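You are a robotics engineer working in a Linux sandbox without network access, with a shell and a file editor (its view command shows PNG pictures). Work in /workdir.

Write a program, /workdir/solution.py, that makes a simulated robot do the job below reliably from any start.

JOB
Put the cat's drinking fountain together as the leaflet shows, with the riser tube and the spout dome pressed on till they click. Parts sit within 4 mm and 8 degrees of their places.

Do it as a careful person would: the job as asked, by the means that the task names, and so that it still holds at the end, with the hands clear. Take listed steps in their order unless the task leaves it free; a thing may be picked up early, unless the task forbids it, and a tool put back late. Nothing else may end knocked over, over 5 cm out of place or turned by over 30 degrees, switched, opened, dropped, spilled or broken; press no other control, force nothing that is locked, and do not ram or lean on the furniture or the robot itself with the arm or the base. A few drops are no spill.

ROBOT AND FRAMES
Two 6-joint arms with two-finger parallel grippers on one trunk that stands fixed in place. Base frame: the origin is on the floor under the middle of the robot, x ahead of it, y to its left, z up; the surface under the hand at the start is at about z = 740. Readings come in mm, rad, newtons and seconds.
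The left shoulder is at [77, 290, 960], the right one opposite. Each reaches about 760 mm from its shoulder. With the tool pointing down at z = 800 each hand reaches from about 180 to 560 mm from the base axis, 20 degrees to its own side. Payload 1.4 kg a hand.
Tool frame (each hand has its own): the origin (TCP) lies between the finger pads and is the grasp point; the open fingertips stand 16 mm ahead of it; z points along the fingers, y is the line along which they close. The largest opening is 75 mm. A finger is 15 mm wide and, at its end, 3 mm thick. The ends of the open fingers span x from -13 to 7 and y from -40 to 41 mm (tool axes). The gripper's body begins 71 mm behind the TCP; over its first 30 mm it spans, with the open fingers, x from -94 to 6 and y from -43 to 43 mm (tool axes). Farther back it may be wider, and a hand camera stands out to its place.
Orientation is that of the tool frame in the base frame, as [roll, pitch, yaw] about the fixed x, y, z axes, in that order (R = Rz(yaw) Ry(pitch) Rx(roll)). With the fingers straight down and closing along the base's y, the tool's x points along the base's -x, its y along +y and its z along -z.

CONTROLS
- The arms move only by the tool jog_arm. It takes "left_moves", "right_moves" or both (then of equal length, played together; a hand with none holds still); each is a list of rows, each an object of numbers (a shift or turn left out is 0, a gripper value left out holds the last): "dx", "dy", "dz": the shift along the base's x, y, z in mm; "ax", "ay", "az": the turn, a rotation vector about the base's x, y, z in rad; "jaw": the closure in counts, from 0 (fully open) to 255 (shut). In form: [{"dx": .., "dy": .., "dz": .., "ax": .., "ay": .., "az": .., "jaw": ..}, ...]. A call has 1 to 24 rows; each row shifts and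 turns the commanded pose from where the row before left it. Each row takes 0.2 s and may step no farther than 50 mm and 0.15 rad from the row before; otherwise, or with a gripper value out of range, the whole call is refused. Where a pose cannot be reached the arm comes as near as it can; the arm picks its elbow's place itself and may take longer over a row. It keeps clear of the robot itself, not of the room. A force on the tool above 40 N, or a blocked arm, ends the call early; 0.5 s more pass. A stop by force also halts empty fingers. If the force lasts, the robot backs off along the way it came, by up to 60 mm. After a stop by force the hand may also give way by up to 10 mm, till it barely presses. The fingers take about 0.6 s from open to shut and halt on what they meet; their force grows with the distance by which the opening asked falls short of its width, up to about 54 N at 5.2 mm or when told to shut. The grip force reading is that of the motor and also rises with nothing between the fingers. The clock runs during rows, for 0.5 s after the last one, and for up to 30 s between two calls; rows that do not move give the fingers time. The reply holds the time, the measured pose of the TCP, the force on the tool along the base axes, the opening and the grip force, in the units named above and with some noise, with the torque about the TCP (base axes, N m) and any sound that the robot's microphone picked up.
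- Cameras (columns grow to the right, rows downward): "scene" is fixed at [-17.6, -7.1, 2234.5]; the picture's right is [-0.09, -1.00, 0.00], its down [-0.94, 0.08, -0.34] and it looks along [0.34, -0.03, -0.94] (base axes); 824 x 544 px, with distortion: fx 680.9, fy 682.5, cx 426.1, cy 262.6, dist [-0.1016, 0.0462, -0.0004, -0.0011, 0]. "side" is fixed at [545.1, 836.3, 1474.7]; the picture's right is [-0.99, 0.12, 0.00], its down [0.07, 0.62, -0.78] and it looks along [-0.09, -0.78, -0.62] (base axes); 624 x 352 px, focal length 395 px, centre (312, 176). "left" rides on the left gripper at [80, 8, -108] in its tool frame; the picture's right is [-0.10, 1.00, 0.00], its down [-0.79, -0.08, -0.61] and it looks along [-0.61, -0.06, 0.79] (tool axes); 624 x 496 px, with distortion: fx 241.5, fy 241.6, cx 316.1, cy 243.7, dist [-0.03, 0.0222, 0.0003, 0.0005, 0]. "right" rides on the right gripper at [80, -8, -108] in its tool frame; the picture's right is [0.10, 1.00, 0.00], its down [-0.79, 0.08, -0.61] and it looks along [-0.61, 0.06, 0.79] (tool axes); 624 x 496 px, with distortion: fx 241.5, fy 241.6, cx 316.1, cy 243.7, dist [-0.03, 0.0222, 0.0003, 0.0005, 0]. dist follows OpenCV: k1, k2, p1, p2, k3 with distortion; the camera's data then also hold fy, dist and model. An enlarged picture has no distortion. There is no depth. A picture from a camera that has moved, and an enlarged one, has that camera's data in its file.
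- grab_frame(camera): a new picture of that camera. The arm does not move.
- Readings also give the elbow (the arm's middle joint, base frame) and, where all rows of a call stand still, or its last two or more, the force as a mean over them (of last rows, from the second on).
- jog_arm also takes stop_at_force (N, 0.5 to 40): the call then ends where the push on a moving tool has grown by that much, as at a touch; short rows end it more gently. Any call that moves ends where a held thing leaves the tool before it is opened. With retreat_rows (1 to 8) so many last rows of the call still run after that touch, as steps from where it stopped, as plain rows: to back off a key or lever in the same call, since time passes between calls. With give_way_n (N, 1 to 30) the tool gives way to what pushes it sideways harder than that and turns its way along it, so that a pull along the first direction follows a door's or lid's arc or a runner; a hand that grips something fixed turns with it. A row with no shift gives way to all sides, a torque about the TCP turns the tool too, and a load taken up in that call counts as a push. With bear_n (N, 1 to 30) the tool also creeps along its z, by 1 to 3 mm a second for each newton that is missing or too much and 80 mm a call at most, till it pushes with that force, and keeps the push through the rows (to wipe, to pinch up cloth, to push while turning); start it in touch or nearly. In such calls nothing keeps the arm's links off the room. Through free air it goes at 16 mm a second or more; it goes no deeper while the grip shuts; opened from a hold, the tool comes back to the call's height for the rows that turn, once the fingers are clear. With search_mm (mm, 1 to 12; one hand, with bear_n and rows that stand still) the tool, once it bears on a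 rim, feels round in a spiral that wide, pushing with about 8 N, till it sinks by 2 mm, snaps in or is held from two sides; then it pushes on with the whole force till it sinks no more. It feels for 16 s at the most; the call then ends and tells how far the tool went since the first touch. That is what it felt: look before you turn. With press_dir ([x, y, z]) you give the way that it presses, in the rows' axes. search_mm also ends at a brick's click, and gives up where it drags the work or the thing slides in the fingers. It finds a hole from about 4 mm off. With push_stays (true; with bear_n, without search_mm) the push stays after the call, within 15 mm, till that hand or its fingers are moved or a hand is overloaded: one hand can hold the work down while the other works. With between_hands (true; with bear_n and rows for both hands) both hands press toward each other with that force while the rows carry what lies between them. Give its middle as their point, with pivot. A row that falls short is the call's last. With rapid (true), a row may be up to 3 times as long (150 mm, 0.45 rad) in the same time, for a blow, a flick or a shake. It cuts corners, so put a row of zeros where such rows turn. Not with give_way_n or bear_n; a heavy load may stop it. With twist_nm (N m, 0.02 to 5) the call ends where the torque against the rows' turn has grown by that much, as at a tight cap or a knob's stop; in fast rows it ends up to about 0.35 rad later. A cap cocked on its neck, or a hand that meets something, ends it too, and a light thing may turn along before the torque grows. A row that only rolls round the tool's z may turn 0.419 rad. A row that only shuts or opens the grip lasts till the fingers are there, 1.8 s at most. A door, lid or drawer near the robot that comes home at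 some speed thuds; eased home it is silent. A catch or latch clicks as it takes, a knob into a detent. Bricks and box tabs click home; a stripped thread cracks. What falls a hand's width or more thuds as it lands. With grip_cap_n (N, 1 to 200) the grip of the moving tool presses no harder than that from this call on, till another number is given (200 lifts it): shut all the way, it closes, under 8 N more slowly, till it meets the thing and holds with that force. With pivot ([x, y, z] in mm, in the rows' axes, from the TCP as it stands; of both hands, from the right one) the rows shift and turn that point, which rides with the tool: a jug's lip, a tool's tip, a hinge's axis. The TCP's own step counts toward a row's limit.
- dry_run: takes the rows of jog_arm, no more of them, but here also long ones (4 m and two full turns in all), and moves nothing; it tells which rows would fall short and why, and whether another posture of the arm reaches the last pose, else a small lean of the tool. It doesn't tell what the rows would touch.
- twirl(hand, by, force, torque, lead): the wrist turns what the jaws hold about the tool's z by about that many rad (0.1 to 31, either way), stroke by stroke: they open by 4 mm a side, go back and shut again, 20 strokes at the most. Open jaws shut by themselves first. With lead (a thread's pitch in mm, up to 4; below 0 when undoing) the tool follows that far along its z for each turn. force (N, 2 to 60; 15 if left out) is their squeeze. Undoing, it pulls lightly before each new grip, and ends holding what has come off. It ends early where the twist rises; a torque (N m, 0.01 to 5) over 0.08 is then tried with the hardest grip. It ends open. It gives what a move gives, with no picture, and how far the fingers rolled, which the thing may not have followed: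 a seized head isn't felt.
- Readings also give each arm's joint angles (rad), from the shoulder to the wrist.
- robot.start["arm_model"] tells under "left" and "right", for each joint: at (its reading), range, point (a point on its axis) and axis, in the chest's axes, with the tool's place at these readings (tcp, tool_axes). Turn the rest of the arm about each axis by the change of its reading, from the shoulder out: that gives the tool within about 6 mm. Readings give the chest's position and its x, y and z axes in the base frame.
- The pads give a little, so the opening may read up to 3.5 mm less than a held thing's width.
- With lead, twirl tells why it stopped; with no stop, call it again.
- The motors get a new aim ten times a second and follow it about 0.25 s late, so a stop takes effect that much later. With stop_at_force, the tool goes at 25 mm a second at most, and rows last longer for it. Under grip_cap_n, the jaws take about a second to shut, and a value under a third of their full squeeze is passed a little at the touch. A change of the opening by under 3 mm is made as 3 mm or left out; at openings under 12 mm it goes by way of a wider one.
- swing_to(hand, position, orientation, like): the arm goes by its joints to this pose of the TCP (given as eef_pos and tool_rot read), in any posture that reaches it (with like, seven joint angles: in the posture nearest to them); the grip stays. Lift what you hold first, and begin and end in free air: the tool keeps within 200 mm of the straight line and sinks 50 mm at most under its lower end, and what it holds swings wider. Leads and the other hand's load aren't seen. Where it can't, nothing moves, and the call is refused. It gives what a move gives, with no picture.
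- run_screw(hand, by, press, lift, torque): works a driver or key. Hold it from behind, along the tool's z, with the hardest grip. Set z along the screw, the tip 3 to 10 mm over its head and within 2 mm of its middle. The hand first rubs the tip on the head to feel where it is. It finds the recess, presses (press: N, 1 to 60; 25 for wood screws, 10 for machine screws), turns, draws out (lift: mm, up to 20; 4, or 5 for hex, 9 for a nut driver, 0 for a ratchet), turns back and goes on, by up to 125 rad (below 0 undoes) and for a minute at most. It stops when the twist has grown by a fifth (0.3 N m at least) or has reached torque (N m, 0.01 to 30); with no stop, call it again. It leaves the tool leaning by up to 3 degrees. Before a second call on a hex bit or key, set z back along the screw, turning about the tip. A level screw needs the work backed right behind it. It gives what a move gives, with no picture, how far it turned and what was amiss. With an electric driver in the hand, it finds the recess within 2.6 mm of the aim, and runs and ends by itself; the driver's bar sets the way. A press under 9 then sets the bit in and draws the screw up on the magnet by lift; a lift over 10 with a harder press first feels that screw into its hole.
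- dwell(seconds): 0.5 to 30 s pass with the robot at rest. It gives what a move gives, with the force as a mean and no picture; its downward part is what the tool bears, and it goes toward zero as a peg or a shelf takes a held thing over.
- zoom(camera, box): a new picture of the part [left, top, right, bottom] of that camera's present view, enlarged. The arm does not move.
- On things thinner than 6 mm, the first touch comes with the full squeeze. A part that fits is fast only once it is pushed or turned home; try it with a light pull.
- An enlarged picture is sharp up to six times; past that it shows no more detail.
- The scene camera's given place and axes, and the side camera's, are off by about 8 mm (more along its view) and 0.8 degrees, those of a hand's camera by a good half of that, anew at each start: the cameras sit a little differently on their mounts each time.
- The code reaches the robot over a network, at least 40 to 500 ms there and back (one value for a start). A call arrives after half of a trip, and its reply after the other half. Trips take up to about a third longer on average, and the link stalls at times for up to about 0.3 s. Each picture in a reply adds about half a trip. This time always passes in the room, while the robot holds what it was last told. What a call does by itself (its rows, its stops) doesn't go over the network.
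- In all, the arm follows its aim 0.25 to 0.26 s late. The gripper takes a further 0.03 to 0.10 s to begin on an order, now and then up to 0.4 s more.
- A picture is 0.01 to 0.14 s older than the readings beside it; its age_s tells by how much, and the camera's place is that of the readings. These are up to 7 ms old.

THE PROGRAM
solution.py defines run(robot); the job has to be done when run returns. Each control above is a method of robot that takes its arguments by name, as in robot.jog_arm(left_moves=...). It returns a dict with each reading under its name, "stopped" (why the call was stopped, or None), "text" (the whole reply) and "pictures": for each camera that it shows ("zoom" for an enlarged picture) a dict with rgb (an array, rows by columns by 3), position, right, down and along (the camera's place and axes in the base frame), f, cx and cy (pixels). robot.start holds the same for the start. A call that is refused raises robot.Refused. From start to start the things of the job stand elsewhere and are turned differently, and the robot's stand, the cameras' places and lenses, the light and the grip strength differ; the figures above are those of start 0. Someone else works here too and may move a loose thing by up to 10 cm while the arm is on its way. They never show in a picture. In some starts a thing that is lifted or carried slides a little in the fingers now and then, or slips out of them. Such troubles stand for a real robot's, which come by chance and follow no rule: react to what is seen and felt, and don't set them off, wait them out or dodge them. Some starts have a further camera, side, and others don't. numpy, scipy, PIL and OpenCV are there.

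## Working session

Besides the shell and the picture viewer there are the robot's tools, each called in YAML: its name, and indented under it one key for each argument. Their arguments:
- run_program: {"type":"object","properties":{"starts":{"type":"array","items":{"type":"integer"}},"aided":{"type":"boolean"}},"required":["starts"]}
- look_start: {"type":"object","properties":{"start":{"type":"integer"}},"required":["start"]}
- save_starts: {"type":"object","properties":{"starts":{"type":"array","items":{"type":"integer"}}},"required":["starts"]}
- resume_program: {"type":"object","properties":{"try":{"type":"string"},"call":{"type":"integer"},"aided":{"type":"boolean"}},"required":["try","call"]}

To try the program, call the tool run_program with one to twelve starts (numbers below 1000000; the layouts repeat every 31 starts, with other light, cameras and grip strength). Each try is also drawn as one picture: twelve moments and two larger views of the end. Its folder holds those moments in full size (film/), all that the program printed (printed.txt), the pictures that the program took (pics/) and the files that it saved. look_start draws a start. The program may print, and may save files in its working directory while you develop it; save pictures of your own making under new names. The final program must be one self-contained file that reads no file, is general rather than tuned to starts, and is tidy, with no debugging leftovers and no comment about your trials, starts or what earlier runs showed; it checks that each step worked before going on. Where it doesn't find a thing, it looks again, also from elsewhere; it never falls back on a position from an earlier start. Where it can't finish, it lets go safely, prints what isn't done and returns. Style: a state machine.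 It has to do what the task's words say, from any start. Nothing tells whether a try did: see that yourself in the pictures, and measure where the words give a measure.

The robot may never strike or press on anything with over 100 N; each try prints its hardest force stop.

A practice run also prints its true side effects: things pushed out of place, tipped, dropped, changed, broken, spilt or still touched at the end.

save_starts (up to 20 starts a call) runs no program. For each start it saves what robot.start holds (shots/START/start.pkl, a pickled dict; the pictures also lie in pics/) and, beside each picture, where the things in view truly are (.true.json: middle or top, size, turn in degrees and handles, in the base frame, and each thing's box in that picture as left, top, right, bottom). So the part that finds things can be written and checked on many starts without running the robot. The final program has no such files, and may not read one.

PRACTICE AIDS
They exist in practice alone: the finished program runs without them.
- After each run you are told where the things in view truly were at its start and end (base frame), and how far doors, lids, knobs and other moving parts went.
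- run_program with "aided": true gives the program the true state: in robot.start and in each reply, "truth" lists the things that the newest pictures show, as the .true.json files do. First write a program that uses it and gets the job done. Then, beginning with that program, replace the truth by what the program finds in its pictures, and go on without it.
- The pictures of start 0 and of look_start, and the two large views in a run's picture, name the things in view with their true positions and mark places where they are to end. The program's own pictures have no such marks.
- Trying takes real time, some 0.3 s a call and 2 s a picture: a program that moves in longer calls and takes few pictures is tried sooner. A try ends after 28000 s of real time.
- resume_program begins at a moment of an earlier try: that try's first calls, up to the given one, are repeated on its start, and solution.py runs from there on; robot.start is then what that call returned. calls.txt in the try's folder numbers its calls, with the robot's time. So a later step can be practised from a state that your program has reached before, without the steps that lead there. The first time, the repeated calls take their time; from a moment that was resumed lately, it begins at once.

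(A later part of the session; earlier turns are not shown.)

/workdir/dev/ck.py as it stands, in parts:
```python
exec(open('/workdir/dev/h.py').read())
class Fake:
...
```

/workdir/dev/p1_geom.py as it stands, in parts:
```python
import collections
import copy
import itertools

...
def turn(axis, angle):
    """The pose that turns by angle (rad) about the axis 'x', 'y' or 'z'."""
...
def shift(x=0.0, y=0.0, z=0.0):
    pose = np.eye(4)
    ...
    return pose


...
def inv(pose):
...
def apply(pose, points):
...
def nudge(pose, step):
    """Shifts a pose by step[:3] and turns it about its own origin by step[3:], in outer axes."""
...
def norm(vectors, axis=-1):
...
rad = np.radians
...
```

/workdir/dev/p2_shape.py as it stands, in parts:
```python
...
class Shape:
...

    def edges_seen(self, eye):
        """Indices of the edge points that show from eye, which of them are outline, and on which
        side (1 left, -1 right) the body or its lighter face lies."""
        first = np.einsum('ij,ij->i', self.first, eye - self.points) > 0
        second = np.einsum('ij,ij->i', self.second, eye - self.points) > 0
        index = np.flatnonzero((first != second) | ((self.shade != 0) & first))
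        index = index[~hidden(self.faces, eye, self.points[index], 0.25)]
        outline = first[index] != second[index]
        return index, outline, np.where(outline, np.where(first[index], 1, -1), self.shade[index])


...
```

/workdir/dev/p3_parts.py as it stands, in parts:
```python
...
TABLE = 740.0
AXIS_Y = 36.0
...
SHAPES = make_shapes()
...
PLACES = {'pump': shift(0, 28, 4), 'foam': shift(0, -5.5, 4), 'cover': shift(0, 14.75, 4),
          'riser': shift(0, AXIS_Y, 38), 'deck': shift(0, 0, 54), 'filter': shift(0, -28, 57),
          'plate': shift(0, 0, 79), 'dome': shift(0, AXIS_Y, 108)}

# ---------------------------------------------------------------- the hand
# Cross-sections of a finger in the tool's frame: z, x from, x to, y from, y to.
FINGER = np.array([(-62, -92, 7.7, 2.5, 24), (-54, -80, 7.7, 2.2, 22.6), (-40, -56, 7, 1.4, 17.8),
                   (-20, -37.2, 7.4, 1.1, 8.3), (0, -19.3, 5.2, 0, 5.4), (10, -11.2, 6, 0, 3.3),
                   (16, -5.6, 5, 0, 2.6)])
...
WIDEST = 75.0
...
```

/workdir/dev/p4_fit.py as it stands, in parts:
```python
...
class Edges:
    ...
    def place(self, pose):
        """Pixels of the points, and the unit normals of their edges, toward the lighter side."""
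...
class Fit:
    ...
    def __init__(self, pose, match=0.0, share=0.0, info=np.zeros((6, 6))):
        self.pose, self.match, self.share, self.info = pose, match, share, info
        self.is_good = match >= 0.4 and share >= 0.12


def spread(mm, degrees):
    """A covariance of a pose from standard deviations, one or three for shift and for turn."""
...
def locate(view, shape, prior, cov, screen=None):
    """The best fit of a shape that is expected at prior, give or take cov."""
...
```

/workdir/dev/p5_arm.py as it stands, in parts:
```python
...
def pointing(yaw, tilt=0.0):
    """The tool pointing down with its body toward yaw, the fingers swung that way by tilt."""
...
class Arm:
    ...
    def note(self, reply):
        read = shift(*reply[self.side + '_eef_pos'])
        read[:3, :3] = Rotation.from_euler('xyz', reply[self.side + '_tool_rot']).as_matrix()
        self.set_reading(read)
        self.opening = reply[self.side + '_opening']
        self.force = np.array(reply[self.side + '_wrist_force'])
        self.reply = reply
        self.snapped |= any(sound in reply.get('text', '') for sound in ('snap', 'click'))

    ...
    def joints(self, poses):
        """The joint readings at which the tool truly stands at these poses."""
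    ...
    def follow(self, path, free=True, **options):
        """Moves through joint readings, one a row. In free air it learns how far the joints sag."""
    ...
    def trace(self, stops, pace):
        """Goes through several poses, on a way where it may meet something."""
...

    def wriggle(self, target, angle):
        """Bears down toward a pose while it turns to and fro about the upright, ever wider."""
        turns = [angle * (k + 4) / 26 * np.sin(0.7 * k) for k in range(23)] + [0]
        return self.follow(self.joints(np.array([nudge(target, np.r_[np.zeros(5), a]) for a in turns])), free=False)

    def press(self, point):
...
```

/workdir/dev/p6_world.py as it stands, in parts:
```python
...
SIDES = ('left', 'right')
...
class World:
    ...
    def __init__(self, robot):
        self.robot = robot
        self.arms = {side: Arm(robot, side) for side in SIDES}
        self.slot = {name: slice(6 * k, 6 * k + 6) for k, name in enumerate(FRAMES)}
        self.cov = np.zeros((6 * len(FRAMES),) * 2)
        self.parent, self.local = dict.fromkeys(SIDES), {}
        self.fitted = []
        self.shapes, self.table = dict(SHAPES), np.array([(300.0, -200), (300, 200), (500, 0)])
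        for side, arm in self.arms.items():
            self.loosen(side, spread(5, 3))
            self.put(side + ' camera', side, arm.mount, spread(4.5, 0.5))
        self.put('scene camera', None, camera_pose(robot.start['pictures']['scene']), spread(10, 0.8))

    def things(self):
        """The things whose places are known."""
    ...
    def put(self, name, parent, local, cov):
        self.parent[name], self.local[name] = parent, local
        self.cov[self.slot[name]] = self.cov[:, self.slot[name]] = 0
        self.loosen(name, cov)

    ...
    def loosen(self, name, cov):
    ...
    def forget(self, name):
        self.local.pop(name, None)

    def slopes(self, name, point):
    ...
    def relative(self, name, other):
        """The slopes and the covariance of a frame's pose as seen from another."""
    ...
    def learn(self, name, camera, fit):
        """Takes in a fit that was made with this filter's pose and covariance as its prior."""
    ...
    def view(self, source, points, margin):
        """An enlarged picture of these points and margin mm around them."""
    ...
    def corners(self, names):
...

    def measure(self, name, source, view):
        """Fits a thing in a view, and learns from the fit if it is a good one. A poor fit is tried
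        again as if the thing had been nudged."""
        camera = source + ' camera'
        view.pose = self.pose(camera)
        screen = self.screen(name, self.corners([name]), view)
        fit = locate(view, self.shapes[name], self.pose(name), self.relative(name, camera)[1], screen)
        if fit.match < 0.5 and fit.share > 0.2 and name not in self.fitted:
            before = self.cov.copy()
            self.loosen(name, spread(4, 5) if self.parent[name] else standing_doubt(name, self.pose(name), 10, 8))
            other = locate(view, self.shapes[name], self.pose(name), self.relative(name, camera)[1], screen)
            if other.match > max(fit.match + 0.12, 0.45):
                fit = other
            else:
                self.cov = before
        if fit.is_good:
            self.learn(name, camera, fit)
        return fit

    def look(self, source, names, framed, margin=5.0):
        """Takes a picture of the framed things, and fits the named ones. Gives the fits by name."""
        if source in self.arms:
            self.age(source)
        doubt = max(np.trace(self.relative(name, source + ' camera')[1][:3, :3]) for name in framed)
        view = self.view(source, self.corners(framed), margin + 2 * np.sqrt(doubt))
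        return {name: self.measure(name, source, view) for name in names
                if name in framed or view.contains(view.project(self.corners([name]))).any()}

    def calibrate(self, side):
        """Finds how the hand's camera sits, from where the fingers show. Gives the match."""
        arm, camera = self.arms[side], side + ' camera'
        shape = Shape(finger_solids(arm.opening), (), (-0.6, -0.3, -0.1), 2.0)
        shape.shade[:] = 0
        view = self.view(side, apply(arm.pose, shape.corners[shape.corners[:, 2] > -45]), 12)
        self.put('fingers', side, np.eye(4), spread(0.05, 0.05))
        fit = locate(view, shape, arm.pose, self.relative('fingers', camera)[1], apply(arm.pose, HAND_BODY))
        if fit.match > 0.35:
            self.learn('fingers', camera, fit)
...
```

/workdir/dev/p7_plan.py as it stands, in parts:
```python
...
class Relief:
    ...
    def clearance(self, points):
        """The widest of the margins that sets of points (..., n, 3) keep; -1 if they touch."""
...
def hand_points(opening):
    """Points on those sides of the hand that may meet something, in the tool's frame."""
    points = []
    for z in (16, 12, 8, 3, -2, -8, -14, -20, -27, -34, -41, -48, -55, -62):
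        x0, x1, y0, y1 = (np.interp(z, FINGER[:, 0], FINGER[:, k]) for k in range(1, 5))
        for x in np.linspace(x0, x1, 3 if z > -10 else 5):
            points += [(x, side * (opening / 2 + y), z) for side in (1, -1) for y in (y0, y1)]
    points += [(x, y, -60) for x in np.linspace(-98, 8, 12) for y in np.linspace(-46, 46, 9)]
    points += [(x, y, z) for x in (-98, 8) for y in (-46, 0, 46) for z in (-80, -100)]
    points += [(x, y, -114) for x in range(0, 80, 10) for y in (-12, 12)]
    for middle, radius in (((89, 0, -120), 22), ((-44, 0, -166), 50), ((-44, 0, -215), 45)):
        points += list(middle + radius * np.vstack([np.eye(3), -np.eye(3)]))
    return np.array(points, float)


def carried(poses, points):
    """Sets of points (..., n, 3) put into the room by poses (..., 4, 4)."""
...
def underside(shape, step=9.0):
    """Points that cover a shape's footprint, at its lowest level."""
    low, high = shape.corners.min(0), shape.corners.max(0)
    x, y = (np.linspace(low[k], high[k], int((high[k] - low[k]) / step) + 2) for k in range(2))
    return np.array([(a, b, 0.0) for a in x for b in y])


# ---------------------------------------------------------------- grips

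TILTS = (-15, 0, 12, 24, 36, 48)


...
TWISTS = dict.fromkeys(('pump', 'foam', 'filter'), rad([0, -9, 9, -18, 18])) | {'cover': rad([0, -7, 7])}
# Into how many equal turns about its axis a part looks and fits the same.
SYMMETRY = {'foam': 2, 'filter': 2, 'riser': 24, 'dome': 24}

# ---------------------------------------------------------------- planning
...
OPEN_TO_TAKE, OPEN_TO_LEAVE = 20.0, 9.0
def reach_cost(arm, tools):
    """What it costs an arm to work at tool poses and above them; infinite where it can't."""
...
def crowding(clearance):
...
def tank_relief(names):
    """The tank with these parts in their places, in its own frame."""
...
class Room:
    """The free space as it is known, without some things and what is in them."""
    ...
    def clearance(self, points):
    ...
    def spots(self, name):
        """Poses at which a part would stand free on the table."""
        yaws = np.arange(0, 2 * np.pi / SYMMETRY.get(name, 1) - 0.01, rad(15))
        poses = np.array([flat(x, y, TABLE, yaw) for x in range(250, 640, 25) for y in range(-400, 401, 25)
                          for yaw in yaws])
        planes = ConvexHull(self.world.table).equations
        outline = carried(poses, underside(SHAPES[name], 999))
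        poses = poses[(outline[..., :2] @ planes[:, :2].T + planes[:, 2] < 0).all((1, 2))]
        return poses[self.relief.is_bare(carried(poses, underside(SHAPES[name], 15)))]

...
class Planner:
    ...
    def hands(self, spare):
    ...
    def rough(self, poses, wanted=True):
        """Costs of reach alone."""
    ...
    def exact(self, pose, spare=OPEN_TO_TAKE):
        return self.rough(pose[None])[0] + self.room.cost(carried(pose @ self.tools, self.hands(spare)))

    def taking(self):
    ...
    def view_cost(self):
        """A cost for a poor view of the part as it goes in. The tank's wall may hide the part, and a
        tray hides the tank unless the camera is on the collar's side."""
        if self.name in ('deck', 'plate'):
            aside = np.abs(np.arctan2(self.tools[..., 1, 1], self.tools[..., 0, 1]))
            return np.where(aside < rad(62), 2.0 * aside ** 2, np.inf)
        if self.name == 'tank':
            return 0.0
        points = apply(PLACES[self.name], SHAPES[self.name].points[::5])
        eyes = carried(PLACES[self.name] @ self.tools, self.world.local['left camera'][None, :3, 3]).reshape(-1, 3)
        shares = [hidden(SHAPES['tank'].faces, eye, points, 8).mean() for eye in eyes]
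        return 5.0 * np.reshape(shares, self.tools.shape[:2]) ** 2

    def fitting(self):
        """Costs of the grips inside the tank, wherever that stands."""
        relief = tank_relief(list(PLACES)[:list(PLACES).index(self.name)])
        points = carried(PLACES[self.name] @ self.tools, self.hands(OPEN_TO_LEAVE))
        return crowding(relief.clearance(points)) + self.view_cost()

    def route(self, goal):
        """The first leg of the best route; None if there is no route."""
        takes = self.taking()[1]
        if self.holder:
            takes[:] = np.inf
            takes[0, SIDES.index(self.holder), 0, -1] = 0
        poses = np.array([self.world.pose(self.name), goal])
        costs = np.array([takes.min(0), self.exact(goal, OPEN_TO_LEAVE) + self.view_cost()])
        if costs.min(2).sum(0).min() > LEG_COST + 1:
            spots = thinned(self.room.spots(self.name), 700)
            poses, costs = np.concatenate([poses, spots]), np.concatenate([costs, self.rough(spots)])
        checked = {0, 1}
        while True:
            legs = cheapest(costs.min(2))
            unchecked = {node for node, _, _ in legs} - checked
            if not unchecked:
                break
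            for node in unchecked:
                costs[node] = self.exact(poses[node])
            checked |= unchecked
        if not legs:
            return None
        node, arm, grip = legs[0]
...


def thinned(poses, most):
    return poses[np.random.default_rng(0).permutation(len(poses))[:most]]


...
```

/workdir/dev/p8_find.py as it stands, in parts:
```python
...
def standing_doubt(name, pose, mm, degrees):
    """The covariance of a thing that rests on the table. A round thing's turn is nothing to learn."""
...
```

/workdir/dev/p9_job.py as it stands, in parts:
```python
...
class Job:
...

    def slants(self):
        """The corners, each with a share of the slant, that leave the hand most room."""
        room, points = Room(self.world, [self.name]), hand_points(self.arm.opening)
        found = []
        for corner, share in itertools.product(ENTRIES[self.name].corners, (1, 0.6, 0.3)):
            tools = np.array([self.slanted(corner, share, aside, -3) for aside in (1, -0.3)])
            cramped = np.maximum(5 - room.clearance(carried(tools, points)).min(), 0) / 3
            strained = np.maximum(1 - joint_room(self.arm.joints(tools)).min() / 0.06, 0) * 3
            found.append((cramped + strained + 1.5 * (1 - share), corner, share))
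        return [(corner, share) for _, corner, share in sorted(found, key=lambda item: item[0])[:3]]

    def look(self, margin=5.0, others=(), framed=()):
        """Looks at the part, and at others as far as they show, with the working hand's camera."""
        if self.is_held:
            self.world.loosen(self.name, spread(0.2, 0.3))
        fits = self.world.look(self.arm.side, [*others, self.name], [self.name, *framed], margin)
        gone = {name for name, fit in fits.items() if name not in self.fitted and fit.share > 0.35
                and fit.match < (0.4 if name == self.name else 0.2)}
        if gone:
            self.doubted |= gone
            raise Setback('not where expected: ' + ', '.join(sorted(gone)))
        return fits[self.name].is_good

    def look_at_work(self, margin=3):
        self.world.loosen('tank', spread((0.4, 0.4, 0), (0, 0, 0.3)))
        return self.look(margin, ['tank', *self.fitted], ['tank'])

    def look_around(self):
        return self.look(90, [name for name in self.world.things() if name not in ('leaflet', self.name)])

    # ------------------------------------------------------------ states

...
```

View /tmp/m.png

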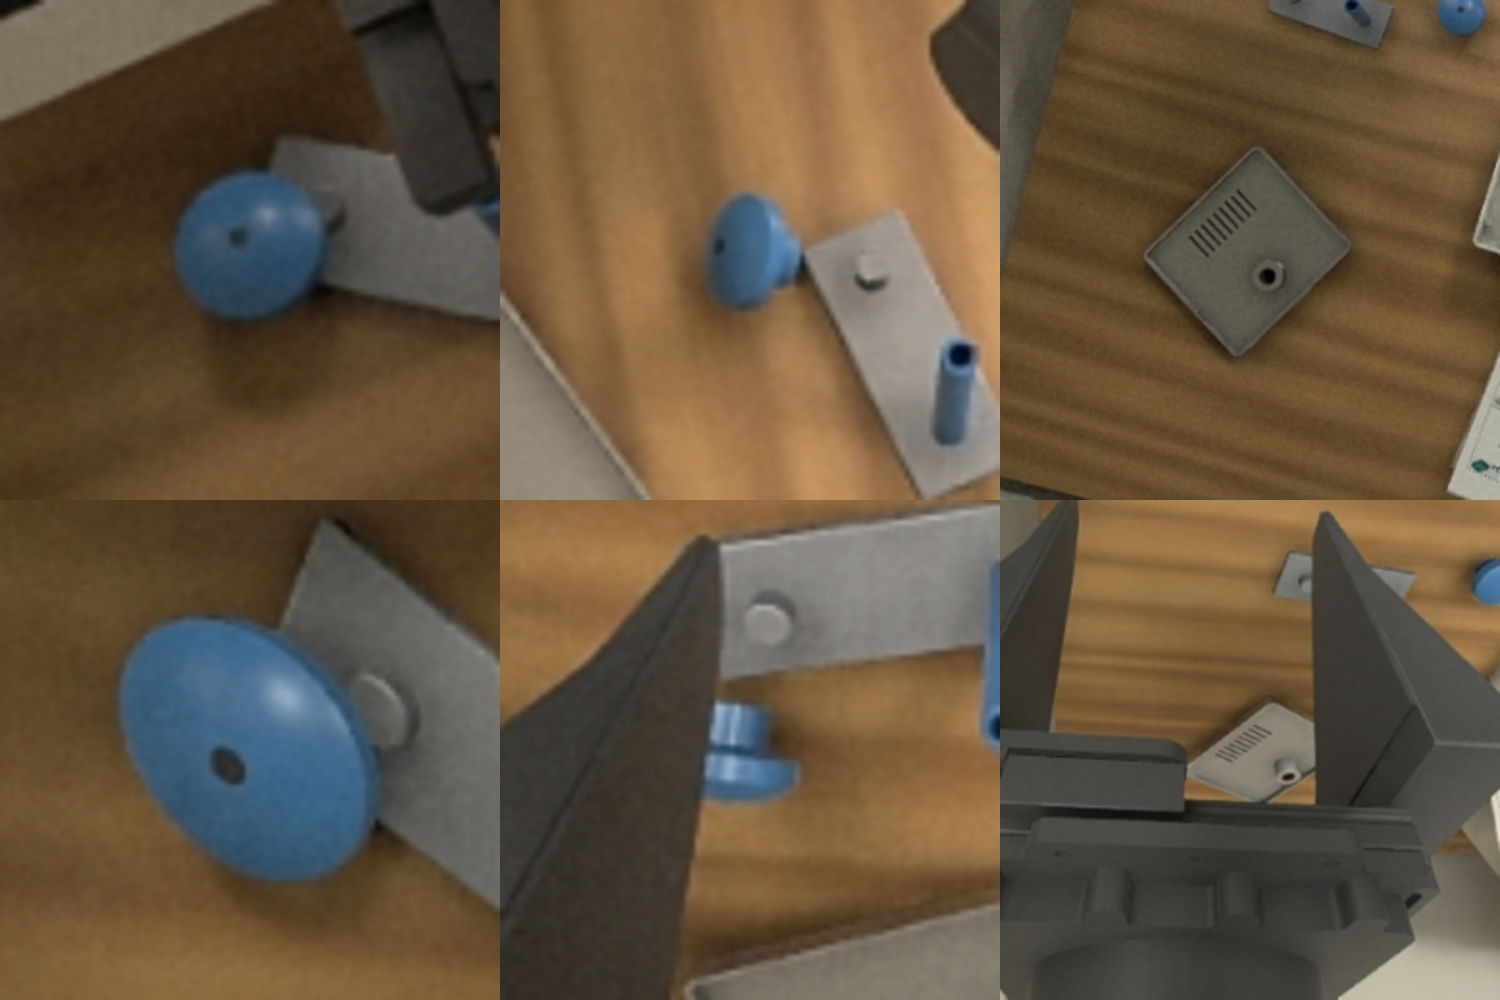

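```bash
cd /workdir/dev; mkdir -p /workdir/bak/a; cp p*.py dbg*.py /workdir/bak/a/
cat > /tmp/patch.py <<'E'
def sub(f,a,b,n=1):
    p='/workdir/dev/'+f;s=open(p).read()
    assert s.count(a)>=1,(f,a[:60],'missing')
    assert s.count(a)==n,(f,a[:60],s.count(a))
    open(p,'w').write(s.replace(a,b))
E
cat > /tmp/e.py <<'E'
exec(open('/tmp/patch.py').read())
sub('p1_geom.py','import copy\n','import contextlib\nimport copy\n')
sub('p2_shape.py','''    def edges_seen(self, eye):''','''    def joined(self, other, pose):
        """A copy with another shape fixed to it at a pose."""
        whole = copy.copy(self)
        for field, values in vars(other).items():
            if field in ('faces', 'corners', 'points'):
                values = apply(pose, values)
            elif field in ('along', 'first', 'second'):
                values = values @ pose[:3, :3].T
            setattr(whole, field, np.concatenate([getattr(self, field), values]))
        return whole

    def edges_seen(self, eye):''')
sub('p3_parts.py','''          'plate': shift(0, 0, 79), 'dome': shift(0, AXIS_Y, 108)}
''','''          'plate': shift(0, 0, 79), 'dome': shift(0, AXIS_Y, 108)}
FIXTURES = ('stand', 'leaflet')
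ROUND_PARTS = ('riser', 'dome')
# Into how many equal turns about its axis a thing looks and fits the same.
SYMMETRY = dict.fromkeys(SHAPES, 1) | {'foam': 2, 'filter': 2} | dict.fromkeys(ROUND_PARTS, 24)
''')
sub('p4_fit.py','match >= 0.4 and share','match >= 0.37 and share')
sub('p5_arm.py','''        self.force = np.array(reply[self.side + '_wrist_force'])
''','''        self.force = np.array(reply[self.side + '_wrist_force'])
        self.is_shut = reply[self.side + '_finger_force'] > 10
''')
sub('p5_arm.py','''    def wriggle(self, target, angle):
        """Bears down toward a pose while it turns to and fro about the upright, ever wider."""
        turns = [angle * (k + 4) / 26 * np.sin(0.7 * k) for k in range(23)] + [0]
        return self.follow(self.joints(np.array([nudge(target, np.r_[np.zeros(5), a]) for a in turns])), free=False)
''','''    def wriggle(self, target, radius, angle):
        """Bears down toward a pose while it circles and turns to and fro about the upright, ever wider."""
        steps = [np.array([radius * np.cos(0.8 * k), radius * np.sin(0.8 * k), 0, 0, 0, angle * np.sin(0.55 * k)])
                 * (k + 4) / 26 for k in range(23)]
        return self.follow(self.joints(np.array([nudge(target, step) for step in steps] + [target])), free=False)
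''')
# ---- world
sub('p6_world.py','''        self.fitted = []
        self.shapes, self.table = dict(SHAPES), np.array([(300.0, -200), (300, 200), (500, 0)])
''','''        self.shapes, self.table = dict(SHAPES), np.array([(300.0, -200), (300, 200), (500, 0)])
        self.fitted = []  # the parts that are in their places
        self.last_seen = {}  # the poses of things that have gone missing
        self.dropped = set()  # the parts that may lie anyhow
        self.votes = {}  # for things whose turn is in doubt: what speaks for each further right angle
        self.failures = []  # (side, tool pose) where something went wrong
''')
sub('p6_world.py','''        self.parent[name], self.local[name] = parent, local
        self.cov[self.slot''','''        self.parent[name], self.local[name] = parent, local
        self.votes.pop(name, None)
        self.cov[self.slot''')
sub('p6_world.py','''        self.local.pop(name, None)
''','''        if name in self.things():
            self.last_seen[name] = self.pose(name)
        self.local.pop(name, None)

    def whole(self, name):
        """A thing's shape with all that is in it."""
        shape = SHAPES[name]
        for part in PLACES:
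            if part in self.local and self.parent[part] == name:
                shape = shape.joined(SHAPES[part], self.local[part])
        return shape
''')
a=open('/workdir/dev/p6_world.py').read();i=a.index('    def measure(');j=a.index('    def look(')
sub('p6_world.py',a[i:j],'''    def measure(self, name, source, view):
        """Fits a thing in a view, and learns from the fit if it is a good one. A poor fit is tried
        again as if the thing had been nudged."""
        camera = source + ' camera'
        view.pose = self.pose(camera)
        screen = self.screen(name, self.corners([name]), view)

        def attempt(spin=0.0):
            pose = self.pose(name) @ turn('z', spin)
            return locate(view, self.shapes[name], pose, self.relative(name, camera)[1], screen)

        fit = attempt()
        if name in self.votes and fit.share > 0.4:
            fit = self.vote(name, [fit] + [attempt(k * np.pi / 2) for k in range(1, len(self.votes[name]))])
        if fit.match < 0.58 and fit.share > 0.2 and name not in self.fitted:
            before = self.cov.copy()
            self.loosen(name, spread(7, 7) if self.parent[name] else standing_doubt(name, self.pose(name), 10, 8))
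            other = attempt()
            if other.match > max(fit.match + 0.1, 0.45):
                fit = other
            else:
                self.cov = before
        if fit.is_good:
            self.learn(name, camera, fit)
        return fit

    def vote(self, name, fits):
        """Turns a thing by as many right angles as its fits so far speak for, and gives that fit."""
        votes = self.votes[name] + fits[0].share * np.array([fit.match for fit in fits])
        best = votes.argmax()
        self.local[name] = self.local[name] @ turn('z', best * np.pi / 2)
        self.votes[name] = np.roll(votes, -best)
        if votes[best] - np.sort(votes)[-2] > 0.2:
            del self.votes[name]
        return fits[best]

''')
# ---- planner
sub('p7_plan.py','''        for x in np.linspace(x0, x1, 3 if z > -10 else 5):''','''        for x in np.linspace(min(x0, np.interp(z, (-46, -8, 16), (-96, -28, 0))), x1, 4 if z > -10 else 7):''')
sub('p7_plan.py','''    return np.array([(a, b, 0.0) for a in x for b in y])
''','''    return np.array([(a, b, 0.0) for a in x for b in y])


def bulk(shape):
    """Points that cover a shape, whichever way up it is."""
    return np.concatenate([underside(shape), shape.points[::len(shape.points) // 120 + 1]])
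''')
sub('p7_plan.py','''# Into how many equal turns about its axis a part looks and fits the same.
SYMMETRY = {'foam': 2, 'filter': 2, 'riser': 24, 'dome': 24}
''','''
# ---------------------------------------------------------------- entries

# A part enters its opening on a slant: one corner dips in first, set aside to where it is free, and
# is then drawn against the opening's side while the part is levelled. An entry gives the opening's
# height over the part's place and its half size, the mm aside, the slant's degrees and the corners.
Entry = collections.namedtuple('Entry', 'height half aside slant corners')
BOX = np.array([(1, -1), (-1, -1), (1, 1), (-1, 1)])
RING = np.array([(np.cos(a), np.sin(a)) for a in rad([270, 90, 0, 180, 45, 225, 135, 315])])
ENTRIES = {'pump': Entry(8.2, (22, 18), -4, 8, BOX), 'foam': Entry(8.2, (11, 11), -3.5, 16, RING[:1]),
           'cover': Entry(8.2, (26.5, 35.5), 3.3, 5, BOX[:2]), 'riser': Entry(12, (5, 5), 2.5, 12, RING),
           'deck': Entry(69, (8.5, 8.5), 3.5, 12, RING), 'filter': Entry(5.3, (45, 23), -4, 5, BOX),
           'plate': Entry(44, (8.5, 8.5), 3.5, 12, RING), 'dome': Entry(15, (8.5, 8.5), 3.5, 12, RING)}
# Before their entries foam and cover pass the pump's top, level and shifted along y by so many mm.
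PUMP_TOP, PAST_PUMP = 34, {'foam': -3, 'cover': 0}
# A tray that is threaded on the riser meets the tank's rim at this height over its place.
RIMS = {'deck': 31, 'plate': 6}


def guide(name):
    """The point of a part that has to be right at its opening."""
    return (0, AXIS_Y, 0) if name in RIMS else (0, 0, 0)


def slanted(name, corner, share, aside, above):
    """A part's pose, seen from its place, on a share of its slant: that corner is lowest, so far
    above the opening, and set aside by so many times the entry's measure."""
    entry = ENTRIES[name]
    down = corner / entry.half / norm(corner / entry.half)
    pivot = shift(*corner * entry.half) @ shift(*guide(name))
    step = np.r_[corner * entry.aside * aside, entry.height + above,
                 np.cross((0, 0, 1), (*down, 0)) * rad(entry.slant) * share]
    return nudge(pivot, step) @ inv(pivot)

''')
for f in ('p7_plan.py','p8_find.py','p9_job.py'):
    p='/workdir/dev/'+f;s=open(p).read();open(p,'w').write(s.replace('SYMMETRY.get(name, 1)','SYMMETRY[name]'))
sub('p7_plan.py','''        return self.rough(pose[None])[0] + self.room.cost(carried(pose @ self.tools, self.hands(spare)))
''','''        """Costs of reach, of crowding and of what has gone wrong there before."""
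        tools = pose @ self.tools
        costs = self.rough(pose[None])[0] + self.room.cost(carried(tools, self.hands(spare)))
        for side, failed in self.world.failures:
            off = inv(failed) @ tools
            alike = (norm(off[..., :3, 3]) < 30) & (np.trace(off[..., :3, :3], 0, -2, -1) > 1 + 2 * np.cos(rad(22)))
            costs[SIDES.index(side)] += 3 * alike
        return costs
''')
sub('p7_plan.py','''        if self.name == 'tank':
            return 0.0
        points''','''        points''')
a=open('/workdir/dev/p7_plan.py').read();i=a.index('    def fitting(');j=a.index('    def route(')
sub('p7_plan.py',a[i:j],'''    def slants(self):
        """The part's poses in the tank's frame as it enters with each of its corners."""
        return np.array([PLACES[self.name] @ slanted(self.name, corner, 1, 1, -3)
                         for corner in ENTRIES[self.name].corners])

    def fitting(self):
        """Costs of the grips inside the tank, wherever that stands."""
        relief = tank_relief(list(PLACES)[:list(PLACES).index(self.name)])
        seated = relief.clearance(carried(PLACES[self.name] @ self.tools, self.hands(OPEN_TO_LEAVE)))
        entering = relief.clearance(carried(self.slants()[:, None, None] @ self.tools, self.hands(0))).max(0)
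        return crowding(seated) + np.maximum(4 - entering, 0) / 2 + self.view_cost()

    def goal_costs(self, goal):
        costs = self.exact(goal, OPEN_TO_LEAVE)
        if self.name == 'tank':
            return costs
        strain = self.rough(self.world.pose('tank') @ self.slants()).min(0) - self.costs / 2
        return costs + self.fitting() + np.minimum(strain, 3) / 2

    def nearest_spot(self):
        """The free pose on the table at which the held part can be set down soonest; None if none."""
        spots = self.room.spots(self.name)
        costs = self.rough(spots, np.arange(len(self.grips)) == len(self.grips) - 1)
        costs = costs[:, SIDES.index(self.holder), :, -1]
        costs += norm(spots[:, :2, 3] - self.world.pose(self.name)[:2, 3])[:, None] / 100
        for k, spin in zip(*np.unravel_index(np.argsort(costs, None)[:200], costs.shape)):
            if np.isfinite(costs[k, spin] + self.exact(spots[k])[SIDES.index(self.holder), spin, -1]):
                return spots[k] @ self.turns[spin]
        return None

''')
sub('p7_plan.py','self.exact(goal, OPEN_TO_LEAVE) + self.view_cost()])','self.goal_costs(goal)])')
sub('p7_plan.py','''def thinned(poses, most):''','''def lookout(world, point, distance):
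    """An arm and a pose, above all parts, from which its camera sees a point past the fingers."""
    best, room, hand = (np.inf, None, None), Room(world), hand_points(WIDEST)
    for arm in world.arms.values():
        sight = arm.mount[:3, 3] + distance * np.array([-np.sin(rad(16)), 0, np.cos(rad(16))])
        toward = np.arctan2(point[1] - arm.root[1], point[0] - arm.root[0])
        for swing, tilt in itertools.product(rad(range(-60, 61, 20)), rad(range(-12, 61, 12))):
            pose = shift(*point) @ pointing(toward + swing, tilt) @ shift(*-sight)
            pose[2, 3] = max(pose[2, 3], TABLE + 165)
            cost = reach_cost(arm, pose) + room.cost(apply(pose, hand)) + swing ** 2 + 3 * tilt ** 2
            cost += norm(pose[:3, 3] - arm.pose[:3, 3]) / 400
            if cost < best[0] and (pose[0, 3] < 500 or 'leaflet' in world.local):
                best = cost, arm, pose
    return best[1:]


def thinned(poses, most):''')
E
python /tmp/e.py && OMP_NUM_THREADS=1 python /tmp/t1.py 18 6 12
```

```text
18 tank (418,46|-6) -> (400,25|-15) 4.2s
   tank    l w3 tilt12 room 0.56 0.54 0.1s
   pump    r w44 tilt24 room 0.36 0.47 0.2s
   foam    l w44 tilt12 room 0.72 0.47 0.1s
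   cover   l w58 tilt12 room 0.44 0.10 0.1s
   riser   r w16 tilt24 room 0.47 0.39 0.4s
   deck    l w28 tilt12 room 0.26 0.31 0.2s
   filter  l w46 tilt0 room 0.54 0.24 0.2s
   plate   r w32 tilt15 room 0.45 0.25 0.2s
   dome    r w50 tilt24 room 0.70 0.38 0.4s
6 tank (408,69|176) -> (400,25|135) 9.5s
   tank    l w3 tilt12 room 0.62 0.42 0.1s
   pump    l w44 tilt0 room 0.66 0.46 0.2s
   foam    l w44 tilt12 room 0.70 0.47 0.2s
   cover   l w58 tilt12 room 0.83 0.47 0.2s
   riser   r w16 tilt12 room 0.42 0.42 0.5s
   deck    l w28 tilt12 room 0.42 0.45 0.3s
   filter  l w46 tilt12 room 0.56 0.46 0.2s
   plate   r w32 tilt24 room 0.36 0.61 0.2s
   dome    r w50 tilt12 room 0.67 0.41 0.4s
12 tank (489,59|-153) -> (450,25|150) 4.5s
   tank    l w3 tilt12 room 0.42 0.57 0.1s
   pump    l w44 tilt0 room 0.28 0.32 0.2s
   foam    l w44 tilt12 room 0.72 0.32 0.2s
   cover   l w58 tilt12 room 0.46 0.32 0.1s
   riser   r w16 tilt24 room 0.34 0.40 0.3s
   deck    l w28 tilt0 room 0.33 0.29 0.2s
   filter  l w46 tilt12 room 0.70 0.33 0.2s
   plate   r w32 tilt12 room 0.27 0.31 0.3s
   dome    r w50 tilt24 room 0.39 0.42 0.3s
```

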